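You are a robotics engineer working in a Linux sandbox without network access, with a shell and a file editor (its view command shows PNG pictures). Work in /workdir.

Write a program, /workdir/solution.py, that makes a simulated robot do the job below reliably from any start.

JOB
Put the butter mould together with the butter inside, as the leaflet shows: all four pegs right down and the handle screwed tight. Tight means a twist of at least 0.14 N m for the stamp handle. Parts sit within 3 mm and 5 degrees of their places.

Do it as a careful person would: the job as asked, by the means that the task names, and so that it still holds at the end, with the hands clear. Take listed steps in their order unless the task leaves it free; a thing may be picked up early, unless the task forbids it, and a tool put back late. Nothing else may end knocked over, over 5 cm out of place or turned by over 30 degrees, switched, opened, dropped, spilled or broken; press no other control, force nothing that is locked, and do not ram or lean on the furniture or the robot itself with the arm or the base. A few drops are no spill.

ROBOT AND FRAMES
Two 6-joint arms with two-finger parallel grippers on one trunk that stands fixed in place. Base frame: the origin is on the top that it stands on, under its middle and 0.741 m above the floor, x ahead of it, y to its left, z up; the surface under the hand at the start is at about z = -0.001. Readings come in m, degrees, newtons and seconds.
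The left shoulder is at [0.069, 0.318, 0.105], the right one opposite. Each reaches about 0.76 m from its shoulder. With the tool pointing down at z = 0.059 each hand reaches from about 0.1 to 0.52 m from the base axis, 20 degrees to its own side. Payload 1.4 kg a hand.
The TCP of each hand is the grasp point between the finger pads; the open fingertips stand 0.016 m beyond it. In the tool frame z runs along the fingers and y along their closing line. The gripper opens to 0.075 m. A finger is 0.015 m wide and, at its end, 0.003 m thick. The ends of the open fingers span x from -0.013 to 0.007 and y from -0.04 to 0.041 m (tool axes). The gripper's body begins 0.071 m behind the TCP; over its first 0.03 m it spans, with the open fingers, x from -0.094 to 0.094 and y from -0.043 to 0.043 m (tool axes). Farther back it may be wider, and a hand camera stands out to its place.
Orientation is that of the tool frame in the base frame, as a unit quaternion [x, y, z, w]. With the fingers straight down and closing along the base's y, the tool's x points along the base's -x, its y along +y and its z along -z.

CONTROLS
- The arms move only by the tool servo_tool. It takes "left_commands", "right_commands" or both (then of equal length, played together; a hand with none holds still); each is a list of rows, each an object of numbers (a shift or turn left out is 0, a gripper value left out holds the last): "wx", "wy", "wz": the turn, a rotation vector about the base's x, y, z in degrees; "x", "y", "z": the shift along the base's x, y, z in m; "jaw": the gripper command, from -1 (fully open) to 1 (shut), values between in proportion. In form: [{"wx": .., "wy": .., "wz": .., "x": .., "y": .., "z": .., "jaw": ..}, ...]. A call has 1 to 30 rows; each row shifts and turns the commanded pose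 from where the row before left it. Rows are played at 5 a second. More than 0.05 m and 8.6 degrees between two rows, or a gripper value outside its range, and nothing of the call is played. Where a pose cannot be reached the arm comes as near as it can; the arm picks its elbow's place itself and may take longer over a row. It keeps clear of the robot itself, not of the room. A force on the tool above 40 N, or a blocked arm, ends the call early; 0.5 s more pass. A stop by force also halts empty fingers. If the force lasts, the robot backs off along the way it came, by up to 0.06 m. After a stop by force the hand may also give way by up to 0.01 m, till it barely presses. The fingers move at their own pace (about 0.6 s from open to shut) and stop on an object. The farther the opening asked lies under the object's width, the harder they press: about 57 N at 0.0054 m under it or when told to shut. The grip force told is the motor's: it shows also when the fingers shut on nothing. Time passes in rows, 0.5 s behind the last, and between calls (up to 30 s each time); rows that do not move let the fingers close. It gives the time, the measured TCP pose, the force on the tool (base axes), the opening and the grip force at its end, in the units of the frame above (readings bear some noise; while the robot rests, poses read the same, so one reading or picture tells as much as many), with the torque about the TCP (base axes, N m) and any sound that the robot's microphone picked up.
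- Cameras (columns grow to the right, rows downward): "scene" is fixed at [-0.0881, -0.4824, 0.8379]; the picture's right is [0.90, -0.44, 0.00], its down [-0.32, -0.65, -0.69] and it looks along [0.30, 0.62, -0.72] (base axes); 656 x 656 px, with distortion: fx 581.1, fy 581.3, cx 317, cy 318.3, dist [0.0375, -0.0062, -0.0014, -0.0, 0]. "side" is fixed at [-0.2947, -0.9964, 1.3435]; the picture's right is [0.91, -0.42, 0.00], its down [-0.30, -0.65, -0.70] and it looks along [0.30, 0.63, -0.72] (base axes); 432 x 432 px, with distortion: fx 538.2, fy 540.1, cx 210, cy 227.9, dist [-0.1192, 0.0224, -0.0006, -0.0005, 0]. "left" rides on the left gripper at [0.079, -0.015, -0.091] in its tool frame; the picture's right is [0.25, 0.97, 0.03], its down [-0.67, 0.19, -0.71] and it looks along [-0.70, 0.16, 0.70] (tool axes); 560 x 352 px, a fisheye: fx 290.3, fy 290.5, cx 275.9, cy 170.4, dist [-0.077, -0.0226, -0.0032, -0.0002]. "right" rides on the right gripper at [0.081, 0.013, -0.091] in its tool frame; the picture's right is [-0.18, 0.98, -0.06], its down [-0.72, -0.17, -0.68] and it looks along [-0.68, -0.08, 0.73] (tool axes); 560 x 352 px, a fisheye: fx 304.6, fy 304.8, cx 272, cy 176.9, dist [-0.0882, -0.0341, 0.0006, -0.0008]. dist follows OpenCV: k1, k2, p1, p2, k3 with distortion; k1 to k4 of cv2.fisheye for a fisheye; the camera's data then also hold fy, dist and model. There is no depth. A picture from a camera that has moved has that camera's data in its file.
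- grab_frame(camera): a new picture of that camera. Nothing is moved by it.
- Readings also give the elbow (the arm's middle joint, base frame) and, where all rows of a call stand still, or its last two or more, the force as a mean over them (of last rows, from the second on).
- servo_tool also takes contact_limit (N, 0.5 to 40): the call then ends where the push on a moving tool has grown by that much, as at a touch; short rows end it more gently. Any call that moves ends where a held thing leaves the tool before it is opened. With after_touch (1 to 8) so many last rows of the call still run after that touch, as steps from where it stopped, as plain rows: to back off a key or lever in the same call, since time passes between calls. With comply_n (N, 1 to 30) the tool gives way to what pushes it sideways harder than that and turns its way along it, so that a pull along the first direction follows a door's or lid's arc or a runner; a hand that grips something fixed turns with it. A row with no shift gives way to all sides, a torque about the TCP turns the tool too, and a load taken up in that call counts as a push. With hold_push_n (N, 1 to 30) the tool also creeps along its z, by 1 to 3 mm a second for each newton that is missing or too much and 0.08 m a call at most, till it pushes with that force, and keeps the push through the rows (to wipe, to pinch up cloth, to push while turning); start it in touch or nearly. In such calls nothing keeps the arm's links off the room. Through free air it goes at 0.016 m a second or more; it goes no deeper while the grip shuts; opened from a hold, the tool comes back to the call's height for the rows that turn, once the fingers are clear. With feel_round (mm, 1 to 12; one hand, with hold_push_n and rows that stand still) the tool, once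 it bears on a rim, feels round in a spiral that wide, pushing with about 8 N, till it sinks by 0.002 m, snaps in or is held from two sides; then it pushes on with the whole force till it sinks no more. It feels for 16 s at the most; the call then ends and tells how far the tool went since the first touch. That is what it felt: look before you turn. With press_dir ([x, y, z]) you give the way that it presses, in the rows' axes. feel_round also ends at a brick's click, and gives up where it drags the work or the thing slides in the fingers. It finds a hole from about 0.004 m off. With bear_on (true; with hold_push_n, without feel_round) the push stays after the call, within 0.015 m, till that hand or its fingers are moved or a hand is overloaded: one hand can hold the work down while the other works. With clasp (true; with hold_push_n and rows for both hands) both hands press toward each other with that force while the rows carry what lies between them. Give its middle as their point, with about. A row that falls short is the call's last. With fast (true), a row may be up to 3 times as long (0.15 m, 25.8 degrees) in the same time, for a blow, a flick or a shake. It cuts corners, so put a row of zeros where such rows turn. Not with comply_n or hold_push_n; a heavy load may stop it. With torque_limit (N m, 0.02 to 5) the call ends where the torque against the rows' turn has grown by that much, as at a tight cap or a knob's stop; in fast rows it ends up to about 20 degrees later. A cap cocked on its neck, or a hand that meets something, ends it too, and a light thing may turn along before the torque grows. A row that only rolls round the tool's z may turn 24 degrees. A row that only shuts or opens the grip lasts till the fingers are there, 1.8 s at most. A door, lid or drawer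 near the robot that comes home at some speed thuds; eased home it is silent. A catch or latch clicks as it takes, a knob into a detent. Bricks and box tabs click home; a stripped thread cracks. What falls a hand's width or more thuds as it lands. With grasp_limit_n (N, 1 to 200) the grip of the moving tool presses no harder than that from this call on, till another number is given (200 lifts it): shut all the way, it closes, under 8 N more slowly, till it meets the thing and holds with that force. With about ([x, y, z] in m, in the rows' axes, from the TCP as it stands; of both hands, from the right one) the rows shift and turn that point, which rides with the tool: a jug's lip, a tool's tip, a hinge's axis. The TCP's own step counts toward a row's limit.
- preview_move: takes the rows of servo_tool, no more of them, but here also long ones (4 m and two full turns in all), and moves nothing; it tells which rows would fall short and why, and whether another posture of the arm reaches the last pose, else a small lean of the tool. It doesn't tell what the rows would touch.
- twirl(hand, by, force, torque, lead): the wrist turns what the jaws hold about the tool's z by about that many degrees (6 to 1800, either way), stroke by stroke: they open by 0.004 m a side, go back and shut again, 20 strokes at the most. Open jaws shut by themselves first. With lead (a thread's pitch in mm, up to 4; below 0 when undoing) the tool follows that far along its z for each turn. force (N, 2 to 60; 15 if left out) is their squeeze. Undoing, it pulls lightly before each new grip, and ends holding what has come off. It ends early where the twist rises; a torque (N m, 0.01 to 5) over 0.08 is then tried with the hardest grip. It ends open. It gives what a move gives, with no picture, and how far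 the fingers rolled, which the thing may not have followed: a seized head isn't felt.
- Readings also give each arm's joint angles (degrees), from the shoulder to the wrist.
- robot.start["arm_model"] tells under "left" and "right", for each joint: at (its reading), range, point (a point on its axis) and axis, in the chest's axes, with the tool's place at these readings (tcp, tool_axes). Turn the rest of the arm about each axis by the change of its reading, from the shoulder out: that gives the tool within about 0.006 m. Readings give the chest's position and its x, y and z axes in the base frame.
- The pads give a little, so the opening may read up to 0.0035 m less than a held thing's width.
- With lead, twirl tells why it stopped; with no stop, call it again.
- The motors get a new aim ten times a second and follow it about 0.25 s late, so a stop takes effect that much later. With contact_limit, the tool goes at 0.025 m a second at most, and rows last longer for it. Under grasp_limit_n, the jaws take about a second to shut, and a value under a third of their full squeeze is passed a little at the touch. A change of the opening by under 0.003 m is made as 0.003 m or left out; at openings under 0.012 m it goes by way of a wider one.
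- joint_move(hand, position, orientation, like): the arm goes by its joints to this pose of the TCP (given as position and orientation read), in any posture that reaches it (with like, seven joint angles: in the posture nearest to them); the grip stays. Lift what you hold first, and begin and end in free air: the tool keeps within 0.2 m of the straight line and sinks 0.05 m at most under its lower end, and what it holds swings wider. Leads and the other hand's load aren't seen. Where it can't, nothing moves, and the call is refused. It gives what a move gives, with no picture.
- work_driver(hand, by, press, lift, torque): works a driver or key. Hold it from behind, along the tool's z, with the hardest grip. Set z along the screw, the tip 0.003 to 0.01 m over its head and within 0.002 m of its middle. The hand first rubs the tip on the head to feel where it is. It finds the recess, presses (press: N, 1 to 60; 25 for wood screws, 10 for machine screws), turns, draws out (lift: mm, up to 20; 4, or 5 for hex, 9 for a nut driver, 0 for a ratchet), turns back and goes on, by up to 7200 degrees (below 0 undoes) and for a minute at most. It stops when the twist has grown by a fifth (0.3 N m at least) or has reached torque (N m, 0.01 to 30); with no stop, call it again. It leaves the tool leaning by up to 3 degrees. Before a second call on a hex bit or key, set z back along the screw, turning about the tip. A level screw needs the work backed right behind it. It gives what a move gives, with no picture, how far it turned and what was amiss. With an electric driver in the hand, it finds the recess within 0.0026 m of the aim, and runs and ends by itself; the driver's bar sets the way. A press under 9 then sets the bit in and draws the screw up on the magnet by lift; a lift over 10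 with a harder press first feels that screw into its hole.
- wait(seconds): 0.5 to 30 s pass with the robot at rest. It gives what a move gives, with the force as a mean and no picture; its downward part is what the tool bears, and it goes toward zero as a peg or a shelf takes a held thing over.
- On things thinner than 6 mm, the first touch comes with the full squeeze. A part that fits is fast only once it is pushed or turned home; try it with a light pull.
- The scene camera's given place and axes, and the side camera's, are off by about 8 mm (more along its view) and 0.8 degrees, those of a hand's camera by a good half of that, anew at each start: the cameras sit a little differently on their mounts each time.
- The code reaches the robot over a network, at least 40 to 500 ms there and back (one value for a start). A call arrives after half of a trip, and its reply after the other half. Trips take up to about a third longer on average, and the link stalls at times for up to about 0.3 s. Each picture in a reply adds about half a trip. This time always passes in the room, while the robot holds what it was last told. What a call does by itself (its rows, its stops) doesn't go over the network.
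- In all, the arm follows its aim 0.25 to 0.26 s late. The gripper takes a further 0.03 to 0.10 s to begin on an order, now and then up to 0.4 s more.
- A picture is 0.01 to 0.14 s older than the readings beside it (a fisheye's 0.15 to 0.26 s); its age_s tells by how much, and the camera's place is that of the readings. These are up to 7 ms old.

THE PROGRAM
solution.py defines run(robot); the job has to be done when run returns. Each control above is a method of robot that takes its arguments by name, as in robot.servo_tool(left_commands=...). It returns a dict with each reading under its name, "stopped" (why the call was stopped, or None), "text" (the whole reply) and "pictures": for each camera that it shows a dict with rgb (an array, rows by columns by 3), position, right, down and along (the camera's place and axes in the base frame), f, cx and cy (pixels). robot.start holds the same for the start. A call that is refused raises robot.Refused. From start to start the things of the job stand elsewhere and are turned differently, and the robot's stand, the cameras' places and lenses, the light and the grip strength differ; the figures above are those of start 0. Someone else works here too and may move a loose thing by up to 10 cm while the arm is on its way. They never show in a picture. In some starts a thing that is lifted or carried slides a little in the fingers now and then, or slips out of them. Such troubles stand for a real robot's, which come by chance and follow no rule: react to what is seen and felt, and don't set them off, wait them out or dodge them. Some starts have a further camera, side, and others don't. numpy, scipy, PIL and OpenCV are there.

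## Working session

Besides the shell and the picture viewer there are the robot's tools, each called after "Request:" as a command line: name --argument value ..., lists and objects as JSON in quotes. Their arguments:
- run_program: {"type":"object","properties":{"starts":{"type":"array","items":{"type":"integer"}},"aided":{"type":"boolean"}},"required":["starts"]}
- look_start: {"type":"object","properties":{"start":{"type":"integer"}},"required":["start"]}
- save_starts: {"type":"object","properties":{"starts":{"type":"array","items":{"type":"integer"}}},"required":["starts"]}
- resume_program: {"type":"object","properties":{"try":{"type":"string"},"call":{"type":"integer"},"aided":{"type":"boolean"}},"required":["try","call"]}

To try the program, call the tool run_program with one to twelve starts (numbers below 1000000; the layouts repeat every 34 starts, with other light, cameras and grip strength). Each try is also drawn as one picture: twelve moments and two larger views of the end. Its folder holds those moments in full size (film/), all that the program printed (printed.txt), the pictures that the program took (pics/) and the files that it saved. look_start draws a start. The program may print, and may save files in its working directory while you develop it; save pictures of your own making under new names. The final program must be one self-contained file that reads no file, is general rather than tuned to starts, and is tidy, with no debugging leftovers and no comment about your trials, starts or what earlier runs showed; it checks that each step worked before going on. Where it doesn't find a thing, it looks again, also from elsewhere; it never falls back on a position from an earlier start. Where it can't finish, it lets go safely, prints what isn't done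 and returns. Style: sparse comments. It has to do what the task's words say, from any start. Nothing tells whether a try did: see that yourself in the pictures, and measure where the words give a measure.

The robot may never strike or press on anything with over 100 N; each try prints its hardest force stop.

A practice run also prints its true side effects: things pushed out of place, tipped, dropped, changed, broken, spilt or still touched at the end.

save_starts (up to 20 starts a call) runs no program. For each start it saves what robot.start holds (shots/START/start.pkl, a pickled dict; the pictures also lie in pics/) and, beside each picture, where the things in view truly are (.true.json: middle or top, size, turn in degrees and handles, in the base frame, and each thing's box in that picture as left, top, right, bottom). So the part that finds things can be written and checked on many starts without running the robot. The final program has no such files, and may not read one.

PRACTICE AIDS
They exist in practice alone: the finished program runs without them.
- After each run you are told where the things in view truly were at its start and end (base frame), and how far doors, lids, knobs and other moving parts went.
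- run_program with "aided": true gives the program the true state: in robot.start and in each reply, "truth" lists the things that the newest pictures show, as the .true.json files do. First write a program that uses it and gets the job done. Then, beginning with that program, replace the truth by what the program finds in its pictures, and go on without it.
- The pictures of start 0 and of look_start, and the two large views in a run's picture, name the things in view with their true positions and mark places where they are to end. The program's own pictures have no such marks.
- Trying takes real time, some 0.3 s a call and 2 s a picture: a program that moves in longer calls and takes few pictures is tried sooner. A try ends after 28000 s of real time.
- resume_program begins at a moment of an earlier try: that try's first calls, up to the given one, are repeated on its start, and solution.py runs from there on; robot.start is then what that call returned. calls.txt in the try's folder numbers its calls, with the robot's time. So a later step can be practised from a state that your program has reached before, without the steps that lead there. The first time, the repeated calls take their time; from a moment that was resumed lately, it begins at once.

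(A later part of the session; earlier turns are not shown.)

```bash
cd /workdir && cat src/z_dev.py src/b_shapes.py src/c_fit.py; cat ed.py build.py sm.sh dv.sh
```

```text
# ================================================================ development only
import pickle, time, traceback
np.set_printoptions(precision=1, suppress=True, linewidth=200)
D = type("D", (), dict(pics=[], matches=[], calls=0, clock=0, truth=None, moves=[], out=None, states={}, forces=[], scene=None))


def log(*a):
    D.out = D.out or open("dev.txt", "w")
    print(f"[{D.calls} {D.clock:.0f}s p{len(D.pics) - 1} m{len(D.matches) - 1}]", *a, file=D.out, flush=True)


class Spy:
    def __init__(s, robot):
        s.r, s.start, s.Refused = robot, robot.start, robot.Refused

    def __getattr__(s, name):
        def f(**k):
            r = getattr(s.r, name)(**k)
            D.calls += 1
            D.clock = r.get("clock", D.clock)
            if name == "grab_frame":
                D.truth = r.get("truth")
                d = dict(r["pictures"][k["camera"]], truth=D.truth, camera=k["camera"])
                r["pictures"][k["camera"]]["index"] = len(D.pics)
                D.pics.append(dict(d, rgb=cv2.imencode(".jpg", np.asarray(d["rgb"]), [1, 97, cv2.IMWRITE_JPEG_SAMPLING_FACTOR, cv2.IMWRITE_JPEG_SAMPLING_FACTOR_444])[1]))
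            else:
                D.forces.append((D.calls, r.get("left_force"), r.get("right_force"), r.get("left_torque"), r.get("right_torque")))
                odd = [l for l in r["text"].splitlines() if not l.startswith(("clock", "left_", "right_", "chest", "left joints", "right joints"))]
                if odd or r.get("stopped"):
                    log("SAYS", name, odd, r.get("stopped"))
            return r
        return f


_view, _match, _follow, _step = View.__init__, Match.__init__, Arm.follow, Arm.step


def view_init(s, data, arms, arm=None):
    _view(s, data, arms, arm)
    s.index = data.get("index")
    if s.index is not None:
        D.pics[s.index]["arms"] = [(a.read, a.way, a.width, a.q) for a in arms]


def match_init(s, view, things, spreads, doubt, reaches, guesses=()):
    things = list(things)
    _match(s, view, things, spreads, doubt, reaches, guesses)
    D.matches.append(dict(pic=view.index, mount=view.mount(), tool=view.slack @ view.unslacked(), width=getattr(view, "width", None), doubt=doubt, reaches=reaches, slack=s.slack.T,
                          things=[(t.kind, things.index(t.parent) if t.parent in things else -1 if t.parent is None else -2, s.nodes[t].parent.prior @ s.nodes[t].T, s.pose(t), t in spreads, spreads.get(t), s.nodes[t].support, s.nodes[t].count) for t in things]))


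def follow(s, path, *a, **k):
    q = s.q
    ok = _follow(s, path, *a, **k)
    D.moves.append(("follow", s.hand, D.calls, q, np.array(path), s.q, s.angles(s.command), s.reply[s.hand + "_force"], a, k))
    return ok


def step(s, change, *a, **k):
    q = s.q
    ok = _step(s, change, *a, **k)
    D.moves.append(("step", s.hand, D.calls, q, change, s.q, s.angles(s.command), s.reply[s.hand + "_force"], a, k))
    return ok


View.__init__, Match.__init__, Arm.follow, Arm.step = view_init, match_init, follow, step


def checkpoint(job, tag):
    idx = lambda p: -1 if p is None else job.things.index(p) if isinstance(p, Thing) else p.hand
    D.states[D.calls] = dict(arms=[{k: getattr(a, k) for k in ("errors", "slack", "way", "doubt", "load", "mount", "command", "grip_width", "grasp", "shy", "parking")} for a in job.arms],
                             tuned=[a.hand for a in job.tuned], walls=job.walls, things=[(t.kind, t.T, idx(t.parent), {k: v for k, v in vars(t).items() if k not in ("kind", "T", "parent", "shape")}) for t in job.things])
    log("CHECKPOINT", tag)


def restore(job, S):
    for a, d in zip(job.arms, S["arms"]):
        vars(a).update(d)
        a.note(a.reply)
    job.walls = S["walls"]
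    job.tuned = [a for a in job.arms if a.hand in S["tuned"]]
    job.things = [Thing(k, T) for k, T, *_ in S["things"]]
    for t, (_, _, p, more) in zip(job.things, S["things"]):
        vars(t).update(more)
        t.parent = None if p == -1 else job.arms[HANDS.index(p)] if p in HANDS else job.things[p]
        if p in HANDS:
            t.parent.held = t
    job.board = next(t for t in job.things if t.kind == "board")


def resumed(job, seat):
    if not RESUME:
        return False
    for t in job.things:
        if t.kind == seat.kind and t.parent is seat.base and np.allclose(t.expected, seat.T):
            seat.part, seat.filled = t, True
            return True
    seat.part = next((a.held for a in job.arms if a.held), None)


NAMES = {'board': 'mould board', 'rack': 'slotted holder', 'butter': 'butter block', 'stamp': 'butter stamp', 'handle': 'stamp handle', 'tile': 'butter tile', 'jar': 'stoneware jar'}


def error(thing, seat=None):
    """truth minus estimate; with a seat, in the board's frame"""
    def near(t):
        c = [(np.array(u["centre"]) * 1000, u) for u in D.truth or [] if u["name"] == NAMES.get(t.kind, t.kind)]
        return min(c, key=lambda p: norm(p[0] - t.centre())) if c else (None, None)
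    D.z = next((u["foot_top_z"][0] * 1000 for u in D.truth or [] if u["name"] == "mould board"), getattr(D, "z", 0))
    p, u = near(thing)
    if p is None:
        return ""
    if seat and seat.base and near(seat.root)[0] is not None:
        b, v = near(seat.root)
        yaw = v["yaw"] + 180 * round((heading(seat.root.T[:, 0]) - v["yaw"]) / 180)
        p = apply(inv(flat(*b[:2], D.z, yaw)), p)
        return "true %s t%d err %s" % (p, u["tilt"], p - apply(inv(seat.root.T), thing.centre()))
    return "err %s" % (p - Z * D.z - thing.centre())


def verdict(robot):
    T = robot.grab_frame(camera="scene").get("truth")
    if not T:
        return
    b = next(u for u in T if u["name"] == "mould board")
    B = flat(b["centre"][0] * 1000, b["centre"][1] * 1000, b["foot_top_z"][0] * 1000, b["yaw"])
    goal = {"long side": (0, 36.7, 52, 0), "end piece": (61, 0, 52, 90), "peg": (75.6, 36.7, 68, None), "butter block": (0, 0, 52, 0), "butter stamp": (0, 0, 90, 0), "stamp handle": (0, 0, 116, None)}
    out = []
    for u in T:
        if u["name"] in goal:
            g = goal[u["name"]]
            out.append("%s %.1f/%d" % (u["name"].split()[-1], norm(abs(apply(inv(B), np.array(u["centre"]) * 1000)) - g[:3]), max(u["tilt"], 0 if g[3] is None else abs((u["yaw"] - b["yaw"] - g[3] + 90) % 180 - 90))))
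    log("VERDICT", ", ".join(out))


_run = run


def run(robot):
    t0 = time.process_time()
    try:
        robot = Spy(robot)
        if RESUME:
            D.calls, S = pickle.loads(RESUME)
            Job.survey = lambda job: restore(job, S)
        (experiment or _run)(robot)
        verdict(robot)
    except Exception:
        log(traceback.format_exc())
        print("CRASH", traceback.format_exc()[-300:])
    finally:
        log("END cpu %.0f" % (time.process_time() - t0))
        pickle.dump(dict(pics=D.pics, matches=D.matches, moves=D.moves, states=D.states, forces=D.forces), open("log.pkl", "wb"))


RESUME = experiment = None


# ---------------------------------------------------------------- the things' shapes

def finger(side):
    def section(z, back, inner, outer):
        return [(x, side * y, z) for x in (5.7, back) for y in (inner, outer)]

    kink = section(-11.1, -29.7, 0.92, 7.62)
    return Shape([Solid(section(15.15, 5.5, -0.6, 2.7) + section(12.95, -7.5, -0.47, 3.11) + kink),
                  Solid(kink + section(-48.5, -64.4, 3.1, 23.2) + section(-64, -78.7, 4.0, 23.2))])


def tenon(side):
    return Solid([(side * x, y, z) for x, cut in ((55, 0), (84.3, 0), (89, 2.3))
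                  for y in (cut - 6.9, 6.9 - cut) for z in (20.2 + cut, 43.9 - cut)], "pale")


def pat(x, y, z, r):
    corner = unit(np.array([v for v in itertools.product((0, 1.0), repeat=3) if max(v)])) * r + (x - r, y - r, z - r)
    return Solid(np.vstack([corner * s + Z * z for s in itertools.product(SIGNS, repeat=3)]), "pale")


def page(x, up, wide, high):
    """Corners of a rectangle on the leaflet."""
    return apply(pose((0, -96, 3), rot(X * 62.1)), [(x + a * wide, up + b * high, 0) for a in SIGNS for b in SIGNS])


SIGNS = (-1, 1)
FINGERS = {side: finger(side) for side in SIGNS}
PAD = np.array([-3.0, 0, 6])
PALM = Shape([box((-94, 8), 66, (-110, -61))])
STAND = Shape([lathe([(52, 0), (52, 38), (34, 80)]), Solid(np.vstack([ring(28, 70), ring(36, 600, -190)]))]
              + [Solid(pat(48, 122, 48, 47).points + (60, s * 300, -19)) for s in SIGNS])
PLATES = ("long side", "end piece")
SLOTS = (("end piece", -78, 6), ("end piece", -26, 6), ("long side", 26, 7), ("long side", 78, 7))
SHAPES = {
    "board": Shape([box(129.6, 74.6, (4.8, 20), "pale"), box(54.7, 28.4, (20, 30), "pale")]
                   + [box(50, (s * 45, s * 53.8), (20, 31.5), "pale") for s in SIGNS]),
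    "rack": Shape([box(60, 99.5, (1, 9.8), "dark")]
                  + [box(49.7, (y + s * (t + 0.2), y + s * (t + 8)), (9.8, 21.5), "dark")
                     for _, y, t in SLOTS for s in SIGNS]),
    "peg holder": Shape([box(90, 25, (1, 35.7), "pale")]),
    "long side": Shape([box(55, 6.9, (0.2, 63.8), "pale"), tenon(1), tenon(-1)],
                       [ring(3.5, 43.9, s * 75.6) for s in SIGNS]),
    "end piece": Shape([box(62, 6, z, "red") for z in ((0.2, 19.3), (45, 64))]
                       + [box(x, 6, (19.3, 45), "red") for x in (28.7, (44.3, 62), (-62, -44.3))]),
    "peg": Shape([lathe([(6.9, 30), (6.9, 64.9), (4.9, 68)], "dark"), lathe([(1.9, 0), (3.3, 5), (3.3, 30)], "dark")]),
    "butter": Shape([pat(51.9, 26, 22, 5.5)]),
    "stamp": Shape([box(53.5, 27.8, (0.5, 14.7), "red"), lathe([(5.9, 14.7), (5.9, 27.3), (4.5, 31.8)], "pale")]),
    "handle": Shape([lathe([(13.9, 0), (13.8, 3), (10.9, 17.6)], "pale"),
                     lathe([(10.9, 17.6), (16.3, 27.7), (17.1, 37.3), (15.1, 46), (9, 50.4)], "pale")]),
    "tile": Shape([box(70, 42, (1, 8), "white")]),
    "leaflet": Shape([Solid(np.vstack([page(0, 151.5, 210, 151.5) + Y * y for y in (0, 3)]), "paper")]),
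    "jar": Shape([lathe([(55.5, 0), (55.5, 121)], "paper"), lathe([(57, 121), (57, 137)], "brown")]),
}
PRINTS = [page(*picture) for picture in ((-152, 220, 32, 16), (-52, 222, 28, 22), (48, 218, 32, 20), (-150, 122, 34, 22),
                                         (-52, 132, 28, 22), (45, 112, 32, 14), (-100, 50, 38, 26), (101, 48, 58, 34))]


# ---------------------------------------------------------------- fitting shapes to pictures

class Node:
    """A frame in a tree that hangs from the camera. A fit may move it within its spread (mm and degrees)."""

    def __init__(self, parent, T, shape=None, spread=None, margin=0.0, traced=True):
        self.parent, self.T, self.prior = parent, T.copy(), T.copy()
        self.shape, self.margin, self.traced = shape, margin, traced
        self.spread = None if spread is None else np.maximum(np.resize(np.repeat(spread, 6 // len(spread)), 6), 1e-3)
        self.support, self.count, self.outline = 0, 0, (np.zeros((0, 3)), np.zeros((0, 3)), np.zeros(0))

    def chain(self):
        return (self.parent.chain() if self.parent else []) + [self]

    def seen(self):
        return self.parent.seen() @ self.T if self.parent else self.T


def unhidden(points, nodes, owner):
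    free = np.ones(len(points), bool)
    for other in nodes:
        if other.shape and other is not owner and free.any():
            back = inv(other.seen())
            free[free] = ~other.shape.hides(back[:3, 3], apply(back, points[free]), other.margin - 0.1)
    return free


def trace(picture, node, nodes, step=4.0):
    """The visible edge points of a node in the camera's axes."""
    T = node.seen()
    points, normals, outline, edge = node.shape.edges(inv(T)[:3, 3], step / picture.f)
    points, normals = apply(T, points), normals @ T[:3, :3].T
    keep = picture.project(points)[1]
    keep[keep] = unhidden(points[keep] - 0.6 * unit(points[keep]), nodes, node)
    return points[keep], normals[keep], outline[keep], edge[keep]


def find_edges(picture, points, normals, reach, count=4):
    """The strongest steps in colour across each edge point: offsets in pixels, and weights."""
    rays = unit(points)
    pitch = 0.5 if reach < 6 else 1.0
    across = np.arange(-reach - 2, reach + 2.1, pitch)
    lines = rays[:, None] + across[:, None] * normals[:, None] / picture.f
    along = np.cross(rays, normals)[:, None] * 1.5 / picture.f
    (before, _), (level, inside), (after, _) = [picture.sample(picture.smooth, lines + k * along) for k in (-1, 0, 1)]
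    level = (before + level + after) / 3
    slope = norm(np.gradient(level, pitch, axis=1))
    a, b, c = slope[:, :-2], slope[:, 1:-1], slope[:, 2:]
    peak = (b > a) & (b >= c) & inside[:, :-2] & inside[:, 2:]
    place = across[1:-1] + pitch * 0.5 * (a - c) / np.minimum(a - 2 * b + c, -1e-6) * peak
    contrast = ((slope - norm(after - before) / 3).clip(0) / (level.mean(-1) + 30))[:, 1:-1] * peak
    weight = contrast ** 2 / (contrast ** 2 + 0.06 ** 2) * (0.6 + contrast.clip(0, 0.4))
    best = np.argsort(-weight, 1)[:, :count]
    return np.take_along_axis(place, best, 1), np.take_along_axis(weight, best, 1)


def fit(picture, nodes, reaches=(10, 5, 3), step=4.0):
    """Moves the nodes until their edges lie on the picture's. Each node is left with its share of edges found."""
    free = [n for n in nodes if n.spread is not None]
    traced = [n for n in nodes if n.shape and n.traced]
    stiffness = np.concatenate([n.spread for n in free]) ** -2.0
    for reach in reaches:
        parts = [trace(picture, n, nodes, step) for n in traced]
        owner = np.concatenate([np.full(len(p[0]), i) for i, p in enumerate(parts)])
        points, normals, outline, edge = [np.concatenate(a) for a in zip(*parts)]
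        if len(points) < 5:
            return
        places, weights = find_edges(picture, points, normals, reach)
        weights *= np.where(outline, 1, 0.6)[:, None]
        pull = normals * (picture.f / norm(points))[:, None]
        J = np.zeros((len(points), 6 * len(free)))
        for k, node in enumerate(free):
            rows = np.isin(owner, [i for i, n in enumerate(traced) if node in n.chain()])
            T = node.seen()
            J[rows, 6 * k:6 * k + 3] = pull[rows] @ T[:3, :3]
            J[rows, 6 * k + 3:6 * k + 6] = np.cross(points[rows] - T[:3, 3], pull[rows]) @ T[:3, :3] * RAD
        home = np.concatenate([offset(n.T, n.prior) for n in free])
        d = np.zeros(len(home))
        for width in np.geomspace(reach / 2, max(reach / 6, 0.7), 8):
            miss = places - (J @ d)[:, None]
            share = weights * np.exp(-0.5 * (miss / width) ** 2)
            share /= share.sum(1, keepdims=True) + 0.15
            trust = share.sum(1) / (1 + width ** 2)
            aim = (share * places).sum(1) / (share.sum(1) + 1e-9)
            H = J.T @ (J * trust[:, None]) + np.diag(stiffness)
            d = np.linalg.solve(H, J.T @ (trust * aim) + stiffness * home)
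        scatter = np.linalg.inv(H)
        for k, node in enumerate(free):
            node.T = node.T @ twist(d[6 * k:6 * k + 6])
            node.scatter = scatter[6 * k:6 * k + 6, 6 * k:6 * k + 6]
    found = (weights * (np.abs(miss) < 1.3)).max(1) > 0.2
    for i, node in enumerate(traced):
        rows = (owner == i) & outline
        node.count, node.outline = int(rows.sum()), (points[rows], normals[rows], found[rows])
        node.support = found[rows].sum() / (node.count + 1)
        rows = owner == i  #DEV
        node.dbg = (points[rows], normals[rows], edge[rows], aim[rows], share.sum(1)[rows], (J @ d)[rows], found[rows])  #DEV
import glob
def sub(f,a,b):
    f=glob.glob(f'/workdir/src/{f}_*.py')[0];s=open(f).read();assert s.count(a)==1,(f,a,s.count(a));open(f,'w').write(s.replace(a,b))
def between(f,a,b,new):
    f=glob.glob(f'/workdir/src/{f}_*.py')[0];s=open(f).read();assert s.count(a)==1,(f,a,s.count(a));i=s.index(a);j=s.index(b,i) if b else len(s);open(f,'w').write(s[:i]+new+s[j:])
"""build.py [final] | [resume RUN CALL] [exp FILE]"""
import sys,glob,pickle
a=sys.argv[1:]
parts=sorted(f for f in glob.glob('/workdir/src/?_*.py'))
if 'final' in a:
    s=''.join(open(f).read() for f in parts if 'z_dev' not in f)
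    s=''.join(l for l in s.splitlines(True) if '#DEV' not in l)
else:
    s=''.join(open(f).read() for f in parts)
    if 'resume' in a:
        run,call=a[a.index('resume')+1],int(a[a.index('resume')+2])
        s+=f"RESUME = {pickle.dumps((call,pickle.load(open(f'/workdir/runs/{run}/log.pkl','rb'))['states'][call]))!r}\n"
    if 'exp' in a: s+=open(a[a.index('exp')+1]).read()
compile(s,'solution.py','exec')
open('/workdir/solution.py','w').write(s);print(len(s.splitlines()),'lines')
for d in runs/$1; do echo "== $d"; grep -E "TROUBLE|LOST|SAYS|NOWAY|MEET|VERDICT|RESULT.*False|slide|Traceback|END" $d/dev.txt | sed -E 's/ +/ /g; s/VERDICT//' | cut -c1-${2:-170} | awk -v n=${3:-14} '{a[NR]=$0} END{for(i=1;i<=NR;i++) if(i<=n||i>NR-2) print a[i]; if(NR>n+2) print "...",NR}'; done
# dv.sh RUN from to [width]
awk -v a=$2 -v b=$3 '{n=substr($1,2)+0; if(n>=a&&n<=b) print}' runs/$1/dev.txt | grep -vE "${5:-  push|CHECKPOINT}" | sed -E 's/ +/ /g; s/\[ /[/g; s/ \]/]/g; s/ [0-9]+s p/ p/' | cut -c1-${4:-200}
```

```bash
cd /workdir && sed -n 1,110p src/a_geom.py; cat src/d_kin.py; grep -n "outline\|colour" src/h_search.py; cat dry.py
```

```text
"""Assembles the butter mould. Lengths are in mm and angles in degrees unless named otherwise."""
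import contextlib
import itertools

import cv2
import numpy as np
from scipy.optimize import least_squares
from scipy.spatial import ConvexHull
from scipy.spatial.transform import Rotation

X, Y, Z = np.eye(3)
RAD = np.pi / 180
HANDS = ("left", "right")


# ---------------------------------------------------------------- geometry

def rot(v):
    return cv2.Rodrigues(np.asarray(v, float) * RAD)[0]


def rotvec(R):
    return Rotation.from_matrix(R).as_rotvec() / RAD


def pose(p=(0, 0, 0), R=None):
    T = np.eye(4)
    T[:3, 3] = p
    if R is not None:
        T[:3, :3] = R
    return T


def turn(v):
    return pose(R=rot(v))


def flat(x, y, z, yaw):
    return pose((x, y, z), rot(Z * yaw))


def inv(T):
    return pose(-T[:3, 3] @ T[:3, :3], T[:3, :3].T)


def apply(T, points):
    return np.asarray(points, float) @ T[:3, :3].T + T[:3, 3]


def twist(d):
    return pose(d[:3], rot(d[3:]))


def offset(A, B):
    """Shift and turn that lead from pose A to pose B, in the axes of A."""
    D = inv(A) @ B
    return np.r_[D[:3, 3], rotvec(D[:3, :3])]


def norm(v):
    return np.linalg.norm(v, axis=-1)


def unit(v):
    return v / np.maximum(norm(v), 1e-12)[..., None]


def heading(v):
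    return np.arctan2(v[1], v[0]) / RAD


def angle(a, b):
    return np.arccos(np.clip(unit(a) @ unit(b), -1, 1)) / RAD


class Solid:
    """Convex hull of some points, with its face planes and its edges."""

    def __init__(self, points, paint=None):
        self.points = points = np.asarray(points, float)
        self.paint = paint
        hull = ConvexHull(points)
        self.planes = np.unique(hull.equations.round(6), axis=0)
        ends, sides = [], []
        for i, around in enumerate(hull.neighbors):
            for k, j in enumerate(around):
                if i < j and hull.equations[i, :3] @ hull.equations[j, :3] < 1 - 1e-7:
                    ends.append(np.delete(hull.simplices[i], k))
                    sides.append(hull.equations[[i, j], :3])
        self.ends, self.sides = np.array(ends), np.array(sides)
        self.centre = (points.min(0) + points.max(0)) / 2
        self.radius = norm(points - self.centre).max()

    def distance(self, points):
        return (points @ self.planes[:, :3].T + self.planes[:, 3]).max(-1)

    def hides(self, eye, points, grow):
        rays = points - eye
        hidden = norm(np.cross(unit(rays), self.centre - eye)) < self.radius + max(grow, 0)
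        if hidden.any():
            slope = rays[hidden] @ self.planes[:, :3].T + 1e-12
            t = (grow - self.planes[:, :3] @ eye - self.planes[:, 3]) / slope
            enter = np.where(slope < 0, t, 0).max(1).clip(0)
            hidden[hidden] = enter < np.where(slope > 0, t, 1).min(1).clip(None, 1)
        return hidden


def box(x, y, z, paint=None):
    x, y = [(-a, a) if np.isscalar(a) else a for a in (x, y)]
    return Solid(list(itertools.product(x, y, z)), paint)


# ---------------------------------------------------------------- the arms' kinematics
# Joints, alike for both arms: swing, shoulder, elbow, wrist pitch, wrist lean, roll. At zero the tool points down.

DOWN = np.diag([-1.0, 1.0, -1.0])
FOOT = {"left": np.array([60.0, 300, 105]), "right": np.array([60.0, -300, 105])}
AXES = np.array([Z, Y, Y, Y, X, Z])
LINKS = np.array([[20, 0, 0], [0, 0, 264], [245, 0, 60], [0, 0, -74], [0, 0, 0], [-44, 0, -166.3]])
MASSES = np.array([0, 1.3, 1.0, 0.45, 0.35, 0.8])
LOW = np.array([-140, -80, -69, -176, -86, -116.0])
HIGH = np.array([140, 116, 83, -3.5, 86, 116.0])


def spin(axis, degrees):
    K = np.cross(np.eye(3), axis)
    a = np.asarray(degrees)[..., None, None] * RAD
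    return np.eye(3) + np.sin(a) * K + (1 - np.cos(a)) * (K @ K)


def skeleton(hand, q):
    """The poses of the links' far ends, for any array of joint angles."""
    R, p = np.eye(3), FOOT[hand]
    links = np.zeros(q.shape + (4, 4))
    for i in range(6):
        R = R @ spin(AXES[i], q[..., i])
        p = p + R @ LINKS[i]
        links[..., i, :3, :3], links[..., i, :3, 3], links[..., i, 3, 3] = R, p, 1
    return links


def forward(hand, q):
    return skeleton(hand, q)[..., 5, :, :] @ pose(R=DOWN)


def joint_lines(hand, q):
    """Each joint's place and axis, and the middle of the link that it carries."""
    links = skeleton(hand, q)
    spans, axes = [np.einsum("...ij,...j->...i", links[..., :3, :3], v) for v in (LINKS, AXES)]
    return links[..., :3, 3] - spans, axes, links[..., :3, 3] - spans / 2


def weight_torques(hand, q):
    places, axes, middles = joint_lines(hand, q)
    beyond = np.triu(np.tile(MASSES, (6, 1)))
    moment = beyond @ middles - beyond.sum(1)[:, None] * places
    return (np.cross(moment, -9.81e-3 * Z) * axes).sum(-1)


def inverse(hand, T):
    R = T[..., :3, :3] @ DOWN
    wrist = T[..., :3, 3] - R @ LINKS[5] - FOOT[hand]
    swing = np.arctan2(wrist[..., 1], wrist[..., 0])
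    R = spin(Z, -swing / RAD) @ R
    pitch = np.arctan2(R[..., 0, 2], R[..., 2, 2])
    lean = -np.arcsin(R[..., 1, 2].clip(-1, 1))
    roll = np.arctan2(R[..., 1, 0], R[..., 1, 1])
    out = norm(wrist[..., :2]) - LINKS[3, 2] * np.sin(pitch) - LINKS[0, 0]
    up = wrist[..., 2] - LINKS[3, 2] * np.cos(pitch)
    a, b, c = norm(LINKS[1]), norm(LINKS[2]), np.hypot(out, up)
    shoulder = np.arctan2(out, up) - np.arccos(np.clip((a * a + c * c - b * b) / (2 * a * c), -1, 1))
    elbow = np.arccos(np.clip((c * c - a * a - b * b) / (2 * a * b), -1, 1)) - np.arctan2(LINKS[2, 0], LINKS[2, 2])
    return np.stack([swing, shoulder, elbow, pitch - shoulder - elbow, lean, roll], -1) / RAD
3:# ---------------------------------------------------------------- finding things by colour and outline
"""dry.py starts: runs the job's logic with a kinematic stand-in robot and no vision"""
exec(open("/workdir/dev.py").read())
import time,traceback
V='-v' in sys.argv;LOG=[]
def log(*a):
    if V and a[0] not in('look',): print(*a)
    if a[0]=='PLAN' and (float(a[3].split()[3])>5 or not isinstance(a[4],str)): LOG.append('%s:%s%s(%s)%s'%(a[1][0],a[2][0].upper(),a[3].split()[1],a[3].split()[3],'' if isinstance(a[4],str) else '>T'))
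    if a[0]=='STROKE' and (a[2]<28 or a[3]): LOG.append('S%s%d/%d'%(a[1][0],a[2],a[3]))
    if a[0] in('LOST','TROUBLE'): LOG.append(a[0]+' '+str(a[1]))
def checkpoint(*a): pass
def resumed(*a): return False
def fit(*a,**k): pass
Match.support=lambda s,*t:.9
Match.colour=lambda s,*t:.9
class Bot:
    Refused=ValueError
    def __init__(s,start):
        s.start=start;s.r={k:v for k,v in start.items()};s.r.update(stopped=None,text='');s.n=s.p=s.strokes=0
        s.c={h:readT(start,h) for h in HANDS};s.err={h:ERROR_MEAN+np.array([.8,.8,.9,5.5,3,5])*np.where(np.arange(6)==3,float(os.environ.get('WR',-1)),np.random.uniform(-1,1,size=(7,6)))*(np.arange(7)==0)[:,None] for h in HANDS};s.sh={h:reading_shift(h,s.err[h]) for h in HANDS};s.q={h:inverse(h,pose(-s.sh[h])@s.c[h]) for h in HANDS}
    def grab_frame(s,camera): s.p+=1;return s.start
    def servo_tool(s,**k):
        s.n+=1;s.r=dict(s.r,stopped=None,text='')
        for h in HANDS:
            for r in k.get(h+'_commands',[]):
                d=np.array([r.get(a,0) for a in('x','y','z','wx','wy','wz')]);assert norm(d[:3])<.05 and norm(d[3:])<8.6
                s.c[h]=pose(s.c[h][:3,3]+d[:3]*1000,rot(d[3:])@s.c[h][:3,:3]);u=inverse(h,s.c[h])
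                if u[3]>-2 or u[2]<-74: LOG.append('LIMIT %.0f %.0f'%(u[2]//10*10,u[3]))
                c=inverse(h,pose(-s.sh[h])@s.c[h]);A=s.job.arms[HANDS.index(h)];c=c-A.strain(Z*A.load)
                s.q[h]=np.clip(s.q[h],c-LAG,c+LAG);T=pose(s.sh[h])@forward(h,s.q[h])
                s.r[h+'_position']=T[:3,3]/1000;s.r[h+'_orientation']=Rotation.from_matrix(T[:3,:3]).as_quat()
                if 'jaw' in r:
                    w=37.5*(1-r['jaw']);s.r[h+'_torque']=[0,0,.5 if k.get('grasp_limit_n')==40 else .05]
                    if w==0:
                        a=s.job.arms[HANDS.index(h)];P=apply(a.world(),PAD+np.arange(-38,38,.5)[:,None]*Y+3*Z)
                        w=max((t.shape.distance(apply(inv(t.world()),P))<.3).sum()*.5 for t in s.job.things)
                        H=[t for t in s.job.things if t.kind=='handle'][0];H.T=pose(-Z*2*(k.get('grasp_limit_n')==18))@H.T
                    s.r[h+'_width']=w/1000;s.r[h+'_grasp_force']=5
        return s.r
def setup(job,s):
    tt=true_things(truth(s));z=[T for n,T,_ in tt if n=='board'][0][2,3]
    job.things=[Thing(n,pose(-Z*z)@T@(turn(Z*90) if n=='handle' else pose())) for n,T,_ in tt]
    job.things.sort(key=lambda t:(t.kind=='handle',t.kind=='stamp'));job.board=next(t for t in job.things if t.kind=='board');job.tuned=job.arms
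    for a in job.arms: a.errors=job.robot.err[a.hand];a.note(a.reply)
    for a in job.arms: a.follow([TUCKED+a.q*(1,0,0,0,0,1)])
_cu=Job.close_up
def cu(j,end):
    for e in j.seats[2:4]: e.part.T=pose(e.way*2.2)@e.part.T
    return _cu(j,end)
Job.close_up=cu
if __name__=='__main__':
  for s in [int(a) for a in sys.argv[1:] if a[0]!='-']:
    if not truth(s): continue
    np.random.seed(s+int(os.environ.get('SEED',0)));bot=Bot(shot(s));job=bot.job=Job(bot);Job.survey=lambda j:setup(j,s);t0=time.time();LOG.clear()
    try: job.work();job.stand_back();LOG.extend(job.undone())
    except Trouble as e: LOG.append('TROUBLE '+str(e)+str([f.name+':'+str(f.lineno) for f in traceback.extract_tb(e.__traceback__)][-3:]))
    print(s,*dict.fromkeys(LOG),'calls',bot.n,'pics',bot.p,'%.0fs'%(time.time()-t0),flush=True)
```

```bash
cd /workdir && for d in runs/01[4-8]*; do grep -B1 "slide?" $d/dev.txt | grep -v "^--" | paste - - | sed -E 's/ +/ /g' | awk -v d=$(basename $d) '{n=split($0,a,"|"); split(a[n],b,"\t"); match(b[2],/slide.*/); print d, $1, substr(b[1],1,26), substr(b[2],RSTART,60)}'; done | awk '{k=$1" "$3; c[k]++; if(c[k]<=4) print}' | cut -c1-130 | head -70
```

```text
014_start2 [260  peg 0.51/33 c0.78 [-2.4 - slide? 0.51 -> 0.54 [-3.1 -0.1 -0.2 -0.2 4.9 0.1]
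014_start2 [269  peg 0.50/32 c0.77 [-0.7 0 slide? 0.50 -> 0.63 [-4.5 -0.3 0.1 -0.3 8. -0. ]
014_start23 [264  peg 0.55/40 c0.40 [-0.4 - slide? 0.55 -> 0.69 [10. -4. -5.3 -4.3 -9.8 0.2]
014_start23 [274  peg 0.59/35 c0.47 [ 0. 0. slide? 0.59 -> 0.66 [ 1.1 0. -0.6 0.2 -0.5 0.1]
014_start23 [300  peg 0.60/38 c0.42 [ 1.1 0 slide? 0.60 -> 0.67 [-1.5 -0.3 -0.7 -0.2 0.9 0. ]
014_start23 [336  peg 0.58/39 c0.47 [ 0.3 - slide? 0.58 -> 0.66 [-0.8 -0.2 -0.6 -0. 0.2 0. ]
014_start27 [335  peg 0.53/34 c0.47 [ 0. 0. slide? 0.53 -> 0.69 [-1.5 0.6 -3.1 0.3 -1.8 -0.1]
014_start27 [536  butter 0.54/94 c0.66 [-0. slide? 0.54 -> 0.82 [ 0.4 -1.8 2.8 -0.3 -0.8 0.8]
014_start9 [919  handle 0.58/48 c0.61 [ 0. slide? 0.58 -> 0.72 [ 10.6 -5.3 -2. -8.9 -16.9 0.2]
015_start0 [317  peg 0.57/33 c0.59 [ 1.3 0 slide? 0.57 -> 0.59 [-3. -0.5 0.1 -0.3 2.9 0. ]
015_start10 [401  peg 0.59/30 c0.69 [ 0.4 0 slide? 0.59 -> 0.69 [ 0.2 0.2 1.1 0.2 -1.1 0. ]
015_start10 [404  peg 0.58/29 c0.69 [-1.2 - slide? 0.58 -> 0.66 [ 1.1 -0.4 -1.4 -0.2 0.2 -0. ]
015_start10 [430  peg 0.59/37 c0.49 [ 1.2 - slide? 0.59 -> 0.71 [ 0.5 -0.3 1. -0.9 -1.5 -0. ]
015_start10 [433  peg 0.56/39 c0.47 [-1.2 0 slide? 0.56 -> 0.66 [ 2.4 -1.3 0.9 -1.8 -3.2 -0. ]
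015_start11 [308  peg 0.55/29 c0.44 [ 0.2 - slide? 0.55 -> 0.62 [ 25.9 0.1 -0.9 -0.1 -19.9 0. ]
015_start11 [310  peg 0.52/29 c0.45 [-1. -0 slide? 0.52 -> 0.61 [ 24.9 -0.1 3.1 -0.2 -22. -0.1]
015_start14 [239  peg 0.48/27 c0.77 [ 0.8 0 slide? 0.48 -> 0.69 [ 1. -0.4 -1.3 -0.2 0.2 -0. ]
015_start14 [277  peg 0.52/23 c0.72 [ 0.8 0 slide? 0.52 -> 0.62 [ 0.7 -0.3 -1.3 -0.2 0.3 -0. ]
015_start3 [260  peg 0.55/25 c0.93 [ 0.8 0 slide? 0.55 -> 0.63 [-0.4 0.1 1. 0.2 -0.3 0. ]
015_start3 [263  peg 0.57/26 c0.93 [-2.5 0 slide? 0.57 -> 0.52 [-0.5 -0. 0.1 -0. 0.4 0. ]
015_start3 [344  peg 0.57/36 c0.61 [ 0.5 - slide? 0.57 -> 0.74 [-9. -4.7 -2.2 -6.1 11.2 0. ]
015_start4 [327  peg 0.52/38 c0.73 [ 1.1 - slide? 0.52 -> 0.65 [ 25.1 0.4 0.1 0.1 -20.2 0. ]
015_start4 [391  peg 0.52/27 c0.70 [ 2.4 0 slide? 0.52 -> 0.62 [-1.2 -0.4 -3.7 -0.1 -1.4 0.1]
015_start5 [394  peg 0.59/28 c0.57 [ 0.3 - slide? 0.59 -> 0.74 [-0.2 0.6 -2.7 1.7 -2.3 -0.1]
015_start5 [404  peg 0.54/20 c0.46 [ 0.1 0 slide? 0.54 -> 0.69 [ 0.2 0.5 -1.4 1.1 -1.6 -0.1]
015_start7 [242  peg 0.59/33 c0.65 [-0.3 0 slide? 0.59 -> 0.66 [ 0.1 0. -1.9 -0.1 1.5 0. ]
015_start8 [313  peg 0.57/31 c0.76 [-1.2 - slide? 0.57 -> 0.69 [ 1.5 -0. -3.7 0.2 -4.9 0.1]
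015_start8 [323  peg 0.50/26 c0.80 [-0.4 0 slide? 0.50 -> 0.67 [-1.3 -0. -1.8 0. -0.3 0. ]
015_start8 [425  butter 0.45/79 c0.89 [-1. slide? 0.45 -> 0.76 [-0.5 0.1 7.7 0.6 10.1 0. ]
015_start8 [431  butter 0.24/79 c0.83 [ 0. slide? 0.24 -> 0.83 [-14.3 -0.5 -3.3 -0.3 28.9 -0.2]
015_start8 [462  stamp 0.51/117 c0.33 [-1. slide? 0.51 -> 0.71 [-2.1 0.8 2.9 -0.5 10.5 -3.4]
015_start8 [466  stamp 0.50/118 c0.26 [ 3. slide? 0.50 -> 0.65 [ 3.4 -0.4 -1. -0.6 0. 0. ]
015_start8 [476  stamp 0.59/120 c0.24 [ 1. slide? 0.59 -> 0.68 [ 1.5 0.1 1.7 0.5 -3. -0.3]
015_start8 [481  stamp 0.33/119 c0.30 [-1. slide? 0.33 -> 0.56 [ 18. -1.4 7.4 0.5 -24.6 -0. ]
016_start16 [770  peg 0.58/29 c0.80 [-0.6 - slide? 0.58 -> 0.72 [-0.6 -0.6 -2.8 -0.3 -1.6 0.1]
016_start16 [772  peg 0.56/28 c0.81 [ 2.7 0 slide? 0.56 -> 0.66 [-2.5 -0.4 1.1 -0.3 3.1 -0. ]
016_start16 [777  peg 0.56/23 c0.80 [-2.9 - slide? 0.56 -> 0.75 [ 6.7 1. -2.9 0.7 -8.8 -0. ]
016_start16 [935  handle 0.27/67 c0.32 [0.6 slide? 0.27 -> 0.81 [17.5 -0.3 -2.6 -0.4 -9.1 -0.1]
016_start18 [365  peg 0.59/28 c0.79 [-0.8 - slide? 0.59 -> 0.74 [-0.3 -0.3 -4.4 -0.1 -3.3 0. ]
016_start20 [331  peg 0.33/32 c0.30 [-2.3 1 slide? 0.33 -> 0.85 [ 21.2 -1.6 4. -1.1 -20.1 0.1]
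016_start20 [360  peg 0.57/36 c0.71 [-1.4 - slide? 0.57 -> 0.69 [-2.1 -0.2 -0.1 -0.1 2.2 0.1]
016_start20 [390  peg 0.33/20 c0.64 [ 2.3 0 slide? 0.33 -> 0.56 [-21.2 -0. 4.1 -0. 19.8 -0. ]
016_start20 [394  peg 0.31/12 c0.27 [2.1 0. slide? 0.31 -> 0.64 [-31.2 -0.8 5. -0.5 30. -0.1]
016_start24 [359  peg 0.56/21 c0.49 [-4.3 0 slide? 0.56 -> 0.75 [-0. 0.5 -6.1 0.2 -3.5 -0.1]
016_start24 [374  peg 0.59/23 c0.49 [-0.4 - slide? 0.59 -> 0.70 [-0.9 0.1 -2.9 0.1 -0.9 -0. ]
016_start24 [379  peg 0.56/23 c0.51 [ 1.8 - slide? 0.56 -> 0.73 [-3.7 0.7 -4.7 0.3 0.3 -0.1]
016_start26 [475  peg 0.56/32 c0.81 [ 0. 0. slide? 0.56 -> 0.67 [-4.6 0. -0.6 -0. 4.9 -0. ]
016_start29 [298  peg 0.56/28 c0.92 [ 0.3 0 slide? 0.56 -> 0.74 [ 0.4 0.4 -2.9 0.1 2.2 0.1]
016_start30 [247  peg 0.58/32 c0.61 [ 0.3 - slide? 0.58 -> 0.64 [-0.1 0.1 0. 0.1 0. -0. ]
016_start30 [430  butter 0.07/135 c0.00 [-0 slide? 0.07 -> 0.13 [-9.9 3.4 10.1 -0.1 17.9 -7.3]
016_start30 [516  butter 0.07/133 c0.00 [ 0 slide? 0.07 -> 0.13 [ 7.5 1.1 1.6 0.1 -10.5 4.5]
016_start6 [272  peg 0.58/32 c0.70 [-0.5 0 slide? 0.58 -> 0.69 [ 1. 0.3 -2.6 0.2 1. 0. ]
016_start6 [274  peg 0.43/31 c0.70 [-3.7 0 slide? 0.43 -> 0.56 [ 1.6 0.6 -3.8 0.4 2. 0. ]
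016_start6 [280  peg 0.54/22 c0.77 [ 1.2 - slide? 0.54 -> 0.52 [ 0.6 0.3 -2.4 0.1 1. -0. ]
016_start6 [309  peg 0.50/32 c0.81 [-2.7 - slide? 0.50 -> 0.60 [-1.5 -0.3 0.8 -0.3 0.8 -0. ]
016_start6 [421  butter 0.45/117 c0.89 [-4 slide? 0.45 -> 0.85 [-2.7 0. 2.1 -0.3 5.8 0.1]
016_start6 [423  butter 0.35/89 c0.80 [-1. slide? 0.35 -> 0.95 [-7.3 0.1 3.4 -0. 14.2 0.2]
018_start13 [348  peg 0.59/23 c0.36 [ 0.5 0 slide? 0.59 -> 0.70 [ 0.2 -0.1 -1.8 0. -1.7 0. ]
018_start13 [383  peg 0.57/26 c0.40 [ 0.2 - slide? 0.57 -> 0.71 [-0.4 0. 0.1 -0. 0.4 -0. ]
018_start15 [246  peg 0.54/35 c0.65 [ 0.2 0 slide? 0.54 -> 0.62 [ 0.6 0.1 0.5 0.1 -0.7 0. ]
018_start15 [349  peg 0.51/31 c0.76 [-0.4 - slide? 0.51 -> 0.70 [-10.7 -0.7 -3.1 -0.4 13.9 0.1]
018_start15 [351  peg 0.47/34 c0.71 [ 0.4 0 slide? 0.47 -> 0.66 [-9.5 -0.5 -1.4 -0.4 14.3 0. ]
018_start15 [361  peg 0.48/27 c0.69 [-0.9 - slide? 0.48 -> 0.68 [-9.8 -0.4 -3.4 -0.3 12.8 0.1]
018_start20 [262  peg 0.56/37 c0.41 [ 0.3 - slide? 0.56 -> 0.67 [ 0.6 0.6 -2.3 1.8 2. 0.1]
018_start20 [264  peg 0.58/39 c0.52 [-1.7 0 slide? 0.58 -> 0.71 [ 1.5 -0.4 0.1 -0.5 -1.6 0. ]
018_start20 [331  peg 0.52/27 c0.67 [ 3.1 0 slide? 0.52 -> 0.64 [ 0.7 0.5 -0.6 0.4 -1. 0. ]
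018_start20 [333  peg 0.56/21 c0.66 [-2.9 - slide? 0.56 -> 0.61 [ 5.3 1.5 -1.1 1.2 -5.5 -0. ]
018_start24 [301  peg 0.54/22 c0.81 [-0.7 0 slide? 0.54 -> 0.74 [ 0.1 0.7 -4.5 -1. -2.3 -0.1]
018_start24 [328  peg 0.50/12 c0.60 [ 0.7 0 slide? 0.50 -> 0.67 [ 7.1 12.8 -0.1 11.5 -6.6 -0.1]
018_start24 [332  peg 0.44/12 c0.62 [-1.3 - slide? 0.44 -> 0.58 [ 10.8 19.5 3.8 18.5 -10.4 0. ]
```

```bash
cd /workdir && cat dev.py | head -60; cat t42.py
```

```text
import pickle,sys,os,glob,json
exec(open('/workdir/src/a_geom.py').read())
from mont import mont
np.set_printoptions(precision=2,suppress=True,linewidth=170)
def rays(pic,uv):
    K=np.array([[pic.scale[0],0,pic.middle[0]],[0,pic.scale[1],pic.middle[1]],[0,0,1]])
    uv=np.asarray(uv,float).reshape(-1,1,2)
    p=(cv2.fisheye.undistortPoints(uv,K,pic.dist) if pic.fisheye else cv2.undistortPoints(uv,K,pic.dist))[:,0]
    return unit(np.c_[p,np.ones(len(p))])
def rectify(pic,T,xr,yr,res):
    "T: plane pose in camera"
    xs=np.arange(xr[0],xr[1],res);ys=np.arange(yr[1],yr[0],-res)
    G=np.stack([*np.meshgrid(xs,ys),np.zeros((len(ys),len(xs)))],-1)
    uv,ok=pic.project(apply(T,G))
    return cv2.remap(pic.rgb,uv.astype(np.float32),None,cv2.INTER_CUBIC)
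def ticks(im,xr,yr,res,step=5):
    im=im.copy()
    for x in range(int(np.ceil(xr[0]/step))*step,int(xr[1]),step):
        for y in range(int(np.ceil(yr[0]/step))*step,int(yr[1]),step):
            u,v=int(round((x-xr[0])/res)),int(round((yr[1]-y)/res))
            cv2.circle(im,(u,v),1,(0,255,255) if x%(2*step)==0 and y%(2*step)==0 else (0,90,255),-1)
            if x%(2*step)==0: cv2.putText(im,str(x),(u-8,10),0,.35,(255,255,255))
            if y%(2*step)==0: cv2.putText(im,str(y),(0,v+4),0,.35,(255,255,255))
    return im
def readT(r,h): return pose(np.array(r[h+'_position'])*1000,Rotation.from_quat(r[h+'_orientation']).as_matrix())
exec(open('/workdir/src/c_fit.py').read())
def draw(pic,nodes,scale=2,step=3):
    im=cv2.resize(pic.rgb,None,fx=scale,fy=scale,interpolation=cv2.INTER_CUBIC)
    for n in nodes:
        if n.shape:
            P,_,o,_=trace(pic,n,nodes,step)
            for (u,v),k in zip(pic.project(P)[0],o):
                cv2.circle(im,(int(((u+.5)*scale-.5)*16),int(((v+.5)*scale-.5)*16)),10,(0,0,255) if not n.traced else (255,0,255) if k else (0,255,255),-1,cv2.LINE_AA,4)
    return im
def load(run): return pickle.load(open(f'runs/{run}/log.pkl','rb'))[0]
def tpose(e,name,i=0):
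    t=[t for t in e['truth'] if t['name']==name][i]
    return flat(t['centre'][0]*1000,t['centre'][1]*1000,t['foot_top_z'][0]*1000,t['yaw'])
import scipy.sparse as sp, scipy.sparse.linalg as spl
_S=Shape.__init__
def _init(self,solids,marks=()):
    _S(self,solids,marks);self.allp=np.vstack([self.points,*marks])
Shape.__init__=_init
def pfit(scenes,build,par,sig,reaches=(5,3,3,3),verbose=True):
    """scenes: (picture,nodes); node.name selects the shape from build(par). Shared Node objects share poses. 'bias' px: shift of edges toward the dark side"""
    par0=dict(par);keys=[k for k in par if sig.get(k,3)>0]
    free=[]
    for _,ns in scenes:
        free+=[n for n in ns if n.spread is not None and not any(n is m for m in free)]
    col={id(n):len(keys)+1+6*i for i,n in enumerate(free)};N=len(keys)+1+6*len(free)
    for reach in reaches:
        S=build(par);dS={}
        for k in keys:
            S2=build({**par,k:par[k]+.01})
            for nm in S: dS.setdefault(nm,[]).append((S2[nm].allp-S[nm].allp)/.01)
        dS={k:np.array(v) for k,v in dS.items()}
        idx={nm:norm(S[nm].ends[:,:,None]-S[nm].allp).argmin(-1) for nm in S}
        Js=[];PL=[];W=[]
        for pic,ns in scenes:
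            for n in ns:
from dev import *
import re,time
np.set_printoptions(precision=2)
OUT={}
for name in sys.argv[1:]:
    r=Run(name);txt=open(r.dir+'/dev.txt').read()
    for k,tag in re.findall(r' m(\d+)\] (RESULT end|RESULT peg|CREEP)',txt)[:12]:
        k=int(k);m=r.matches[k];v,ts,sp=rebuild(r,k);v.T=m['tool']@inv(m['slack'])
        for t,d in zip(ts,m['things']): t.T=d[3]
        b=[t for t in ts if t.kind=='board'][0];T=r.pics[m['pic']]['truth']
        if not any(u['name']=='mould board' for u in T): continue
        B=board_truth(r,m['pic'],b)
        for t in ts:
            if t.root() is b and t.kind in('peg',)+PLATES:
                c=apply(inv(b.T),t.centre());P=[apply(inv(B),np.array(u['centre'])*1000) for u in T if u['name']==t.kind]
                if not P: continue
                p=min(P,key=lambda p:norm(p-c))
                if norm(p-c)>30: continue
                way=Z if t.kind=='peg' else X*(np.sign(c[0]) if t.kind=='end piece' else 1)
                S=np.arange(-25 if t.kind=='long side' else 0,26,5.)
                M=[Match(v,ts,{t:t.spread if 0 else {'peg':(.7,.7,3,1.5,1.5,0),'long side':(3,.7,.1,.3,.1,.6),'end piece':(3,.8,.1,.1,.3,3)}[t.kind]},None,NARROW,{t:pose(way*s)@t.T}) for s in S]
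                sc=np.array([x.support_along(t,way) for x in M]);su=np.array([x.support(t) for x in M]);mv=np.array([(x.pose(t)-t.T)[:3,3]@way for x in M]);true=(p-c)@way
                good=abs(mv-true)<3.5
                if good.any() and (~good).any(): OUT.setdefault(t.kind,[]).append((sc[good].max()-sc[~good].max(),su[good].max()-su[~good].max(),sc[good].max(),true,name[9:],k,tag))
for k,v in OUT.items():
    a=np.array([x[:3] for x in v]);print(k,len(v),np.percentile(a,[0,5,25,50],axis=0).T)
    print('  worst',*['%.2f/%.2f %s m%d'%(x[0],x[1],x[4],x[5]) for x in sorted(v)[:5]]);print('  moved',*['%.2f/%.2f %s m%d %.0f'%(x[0],x[1],x[4],x[5],x[3]) for x in v if abs(x[3])>4.5])
```

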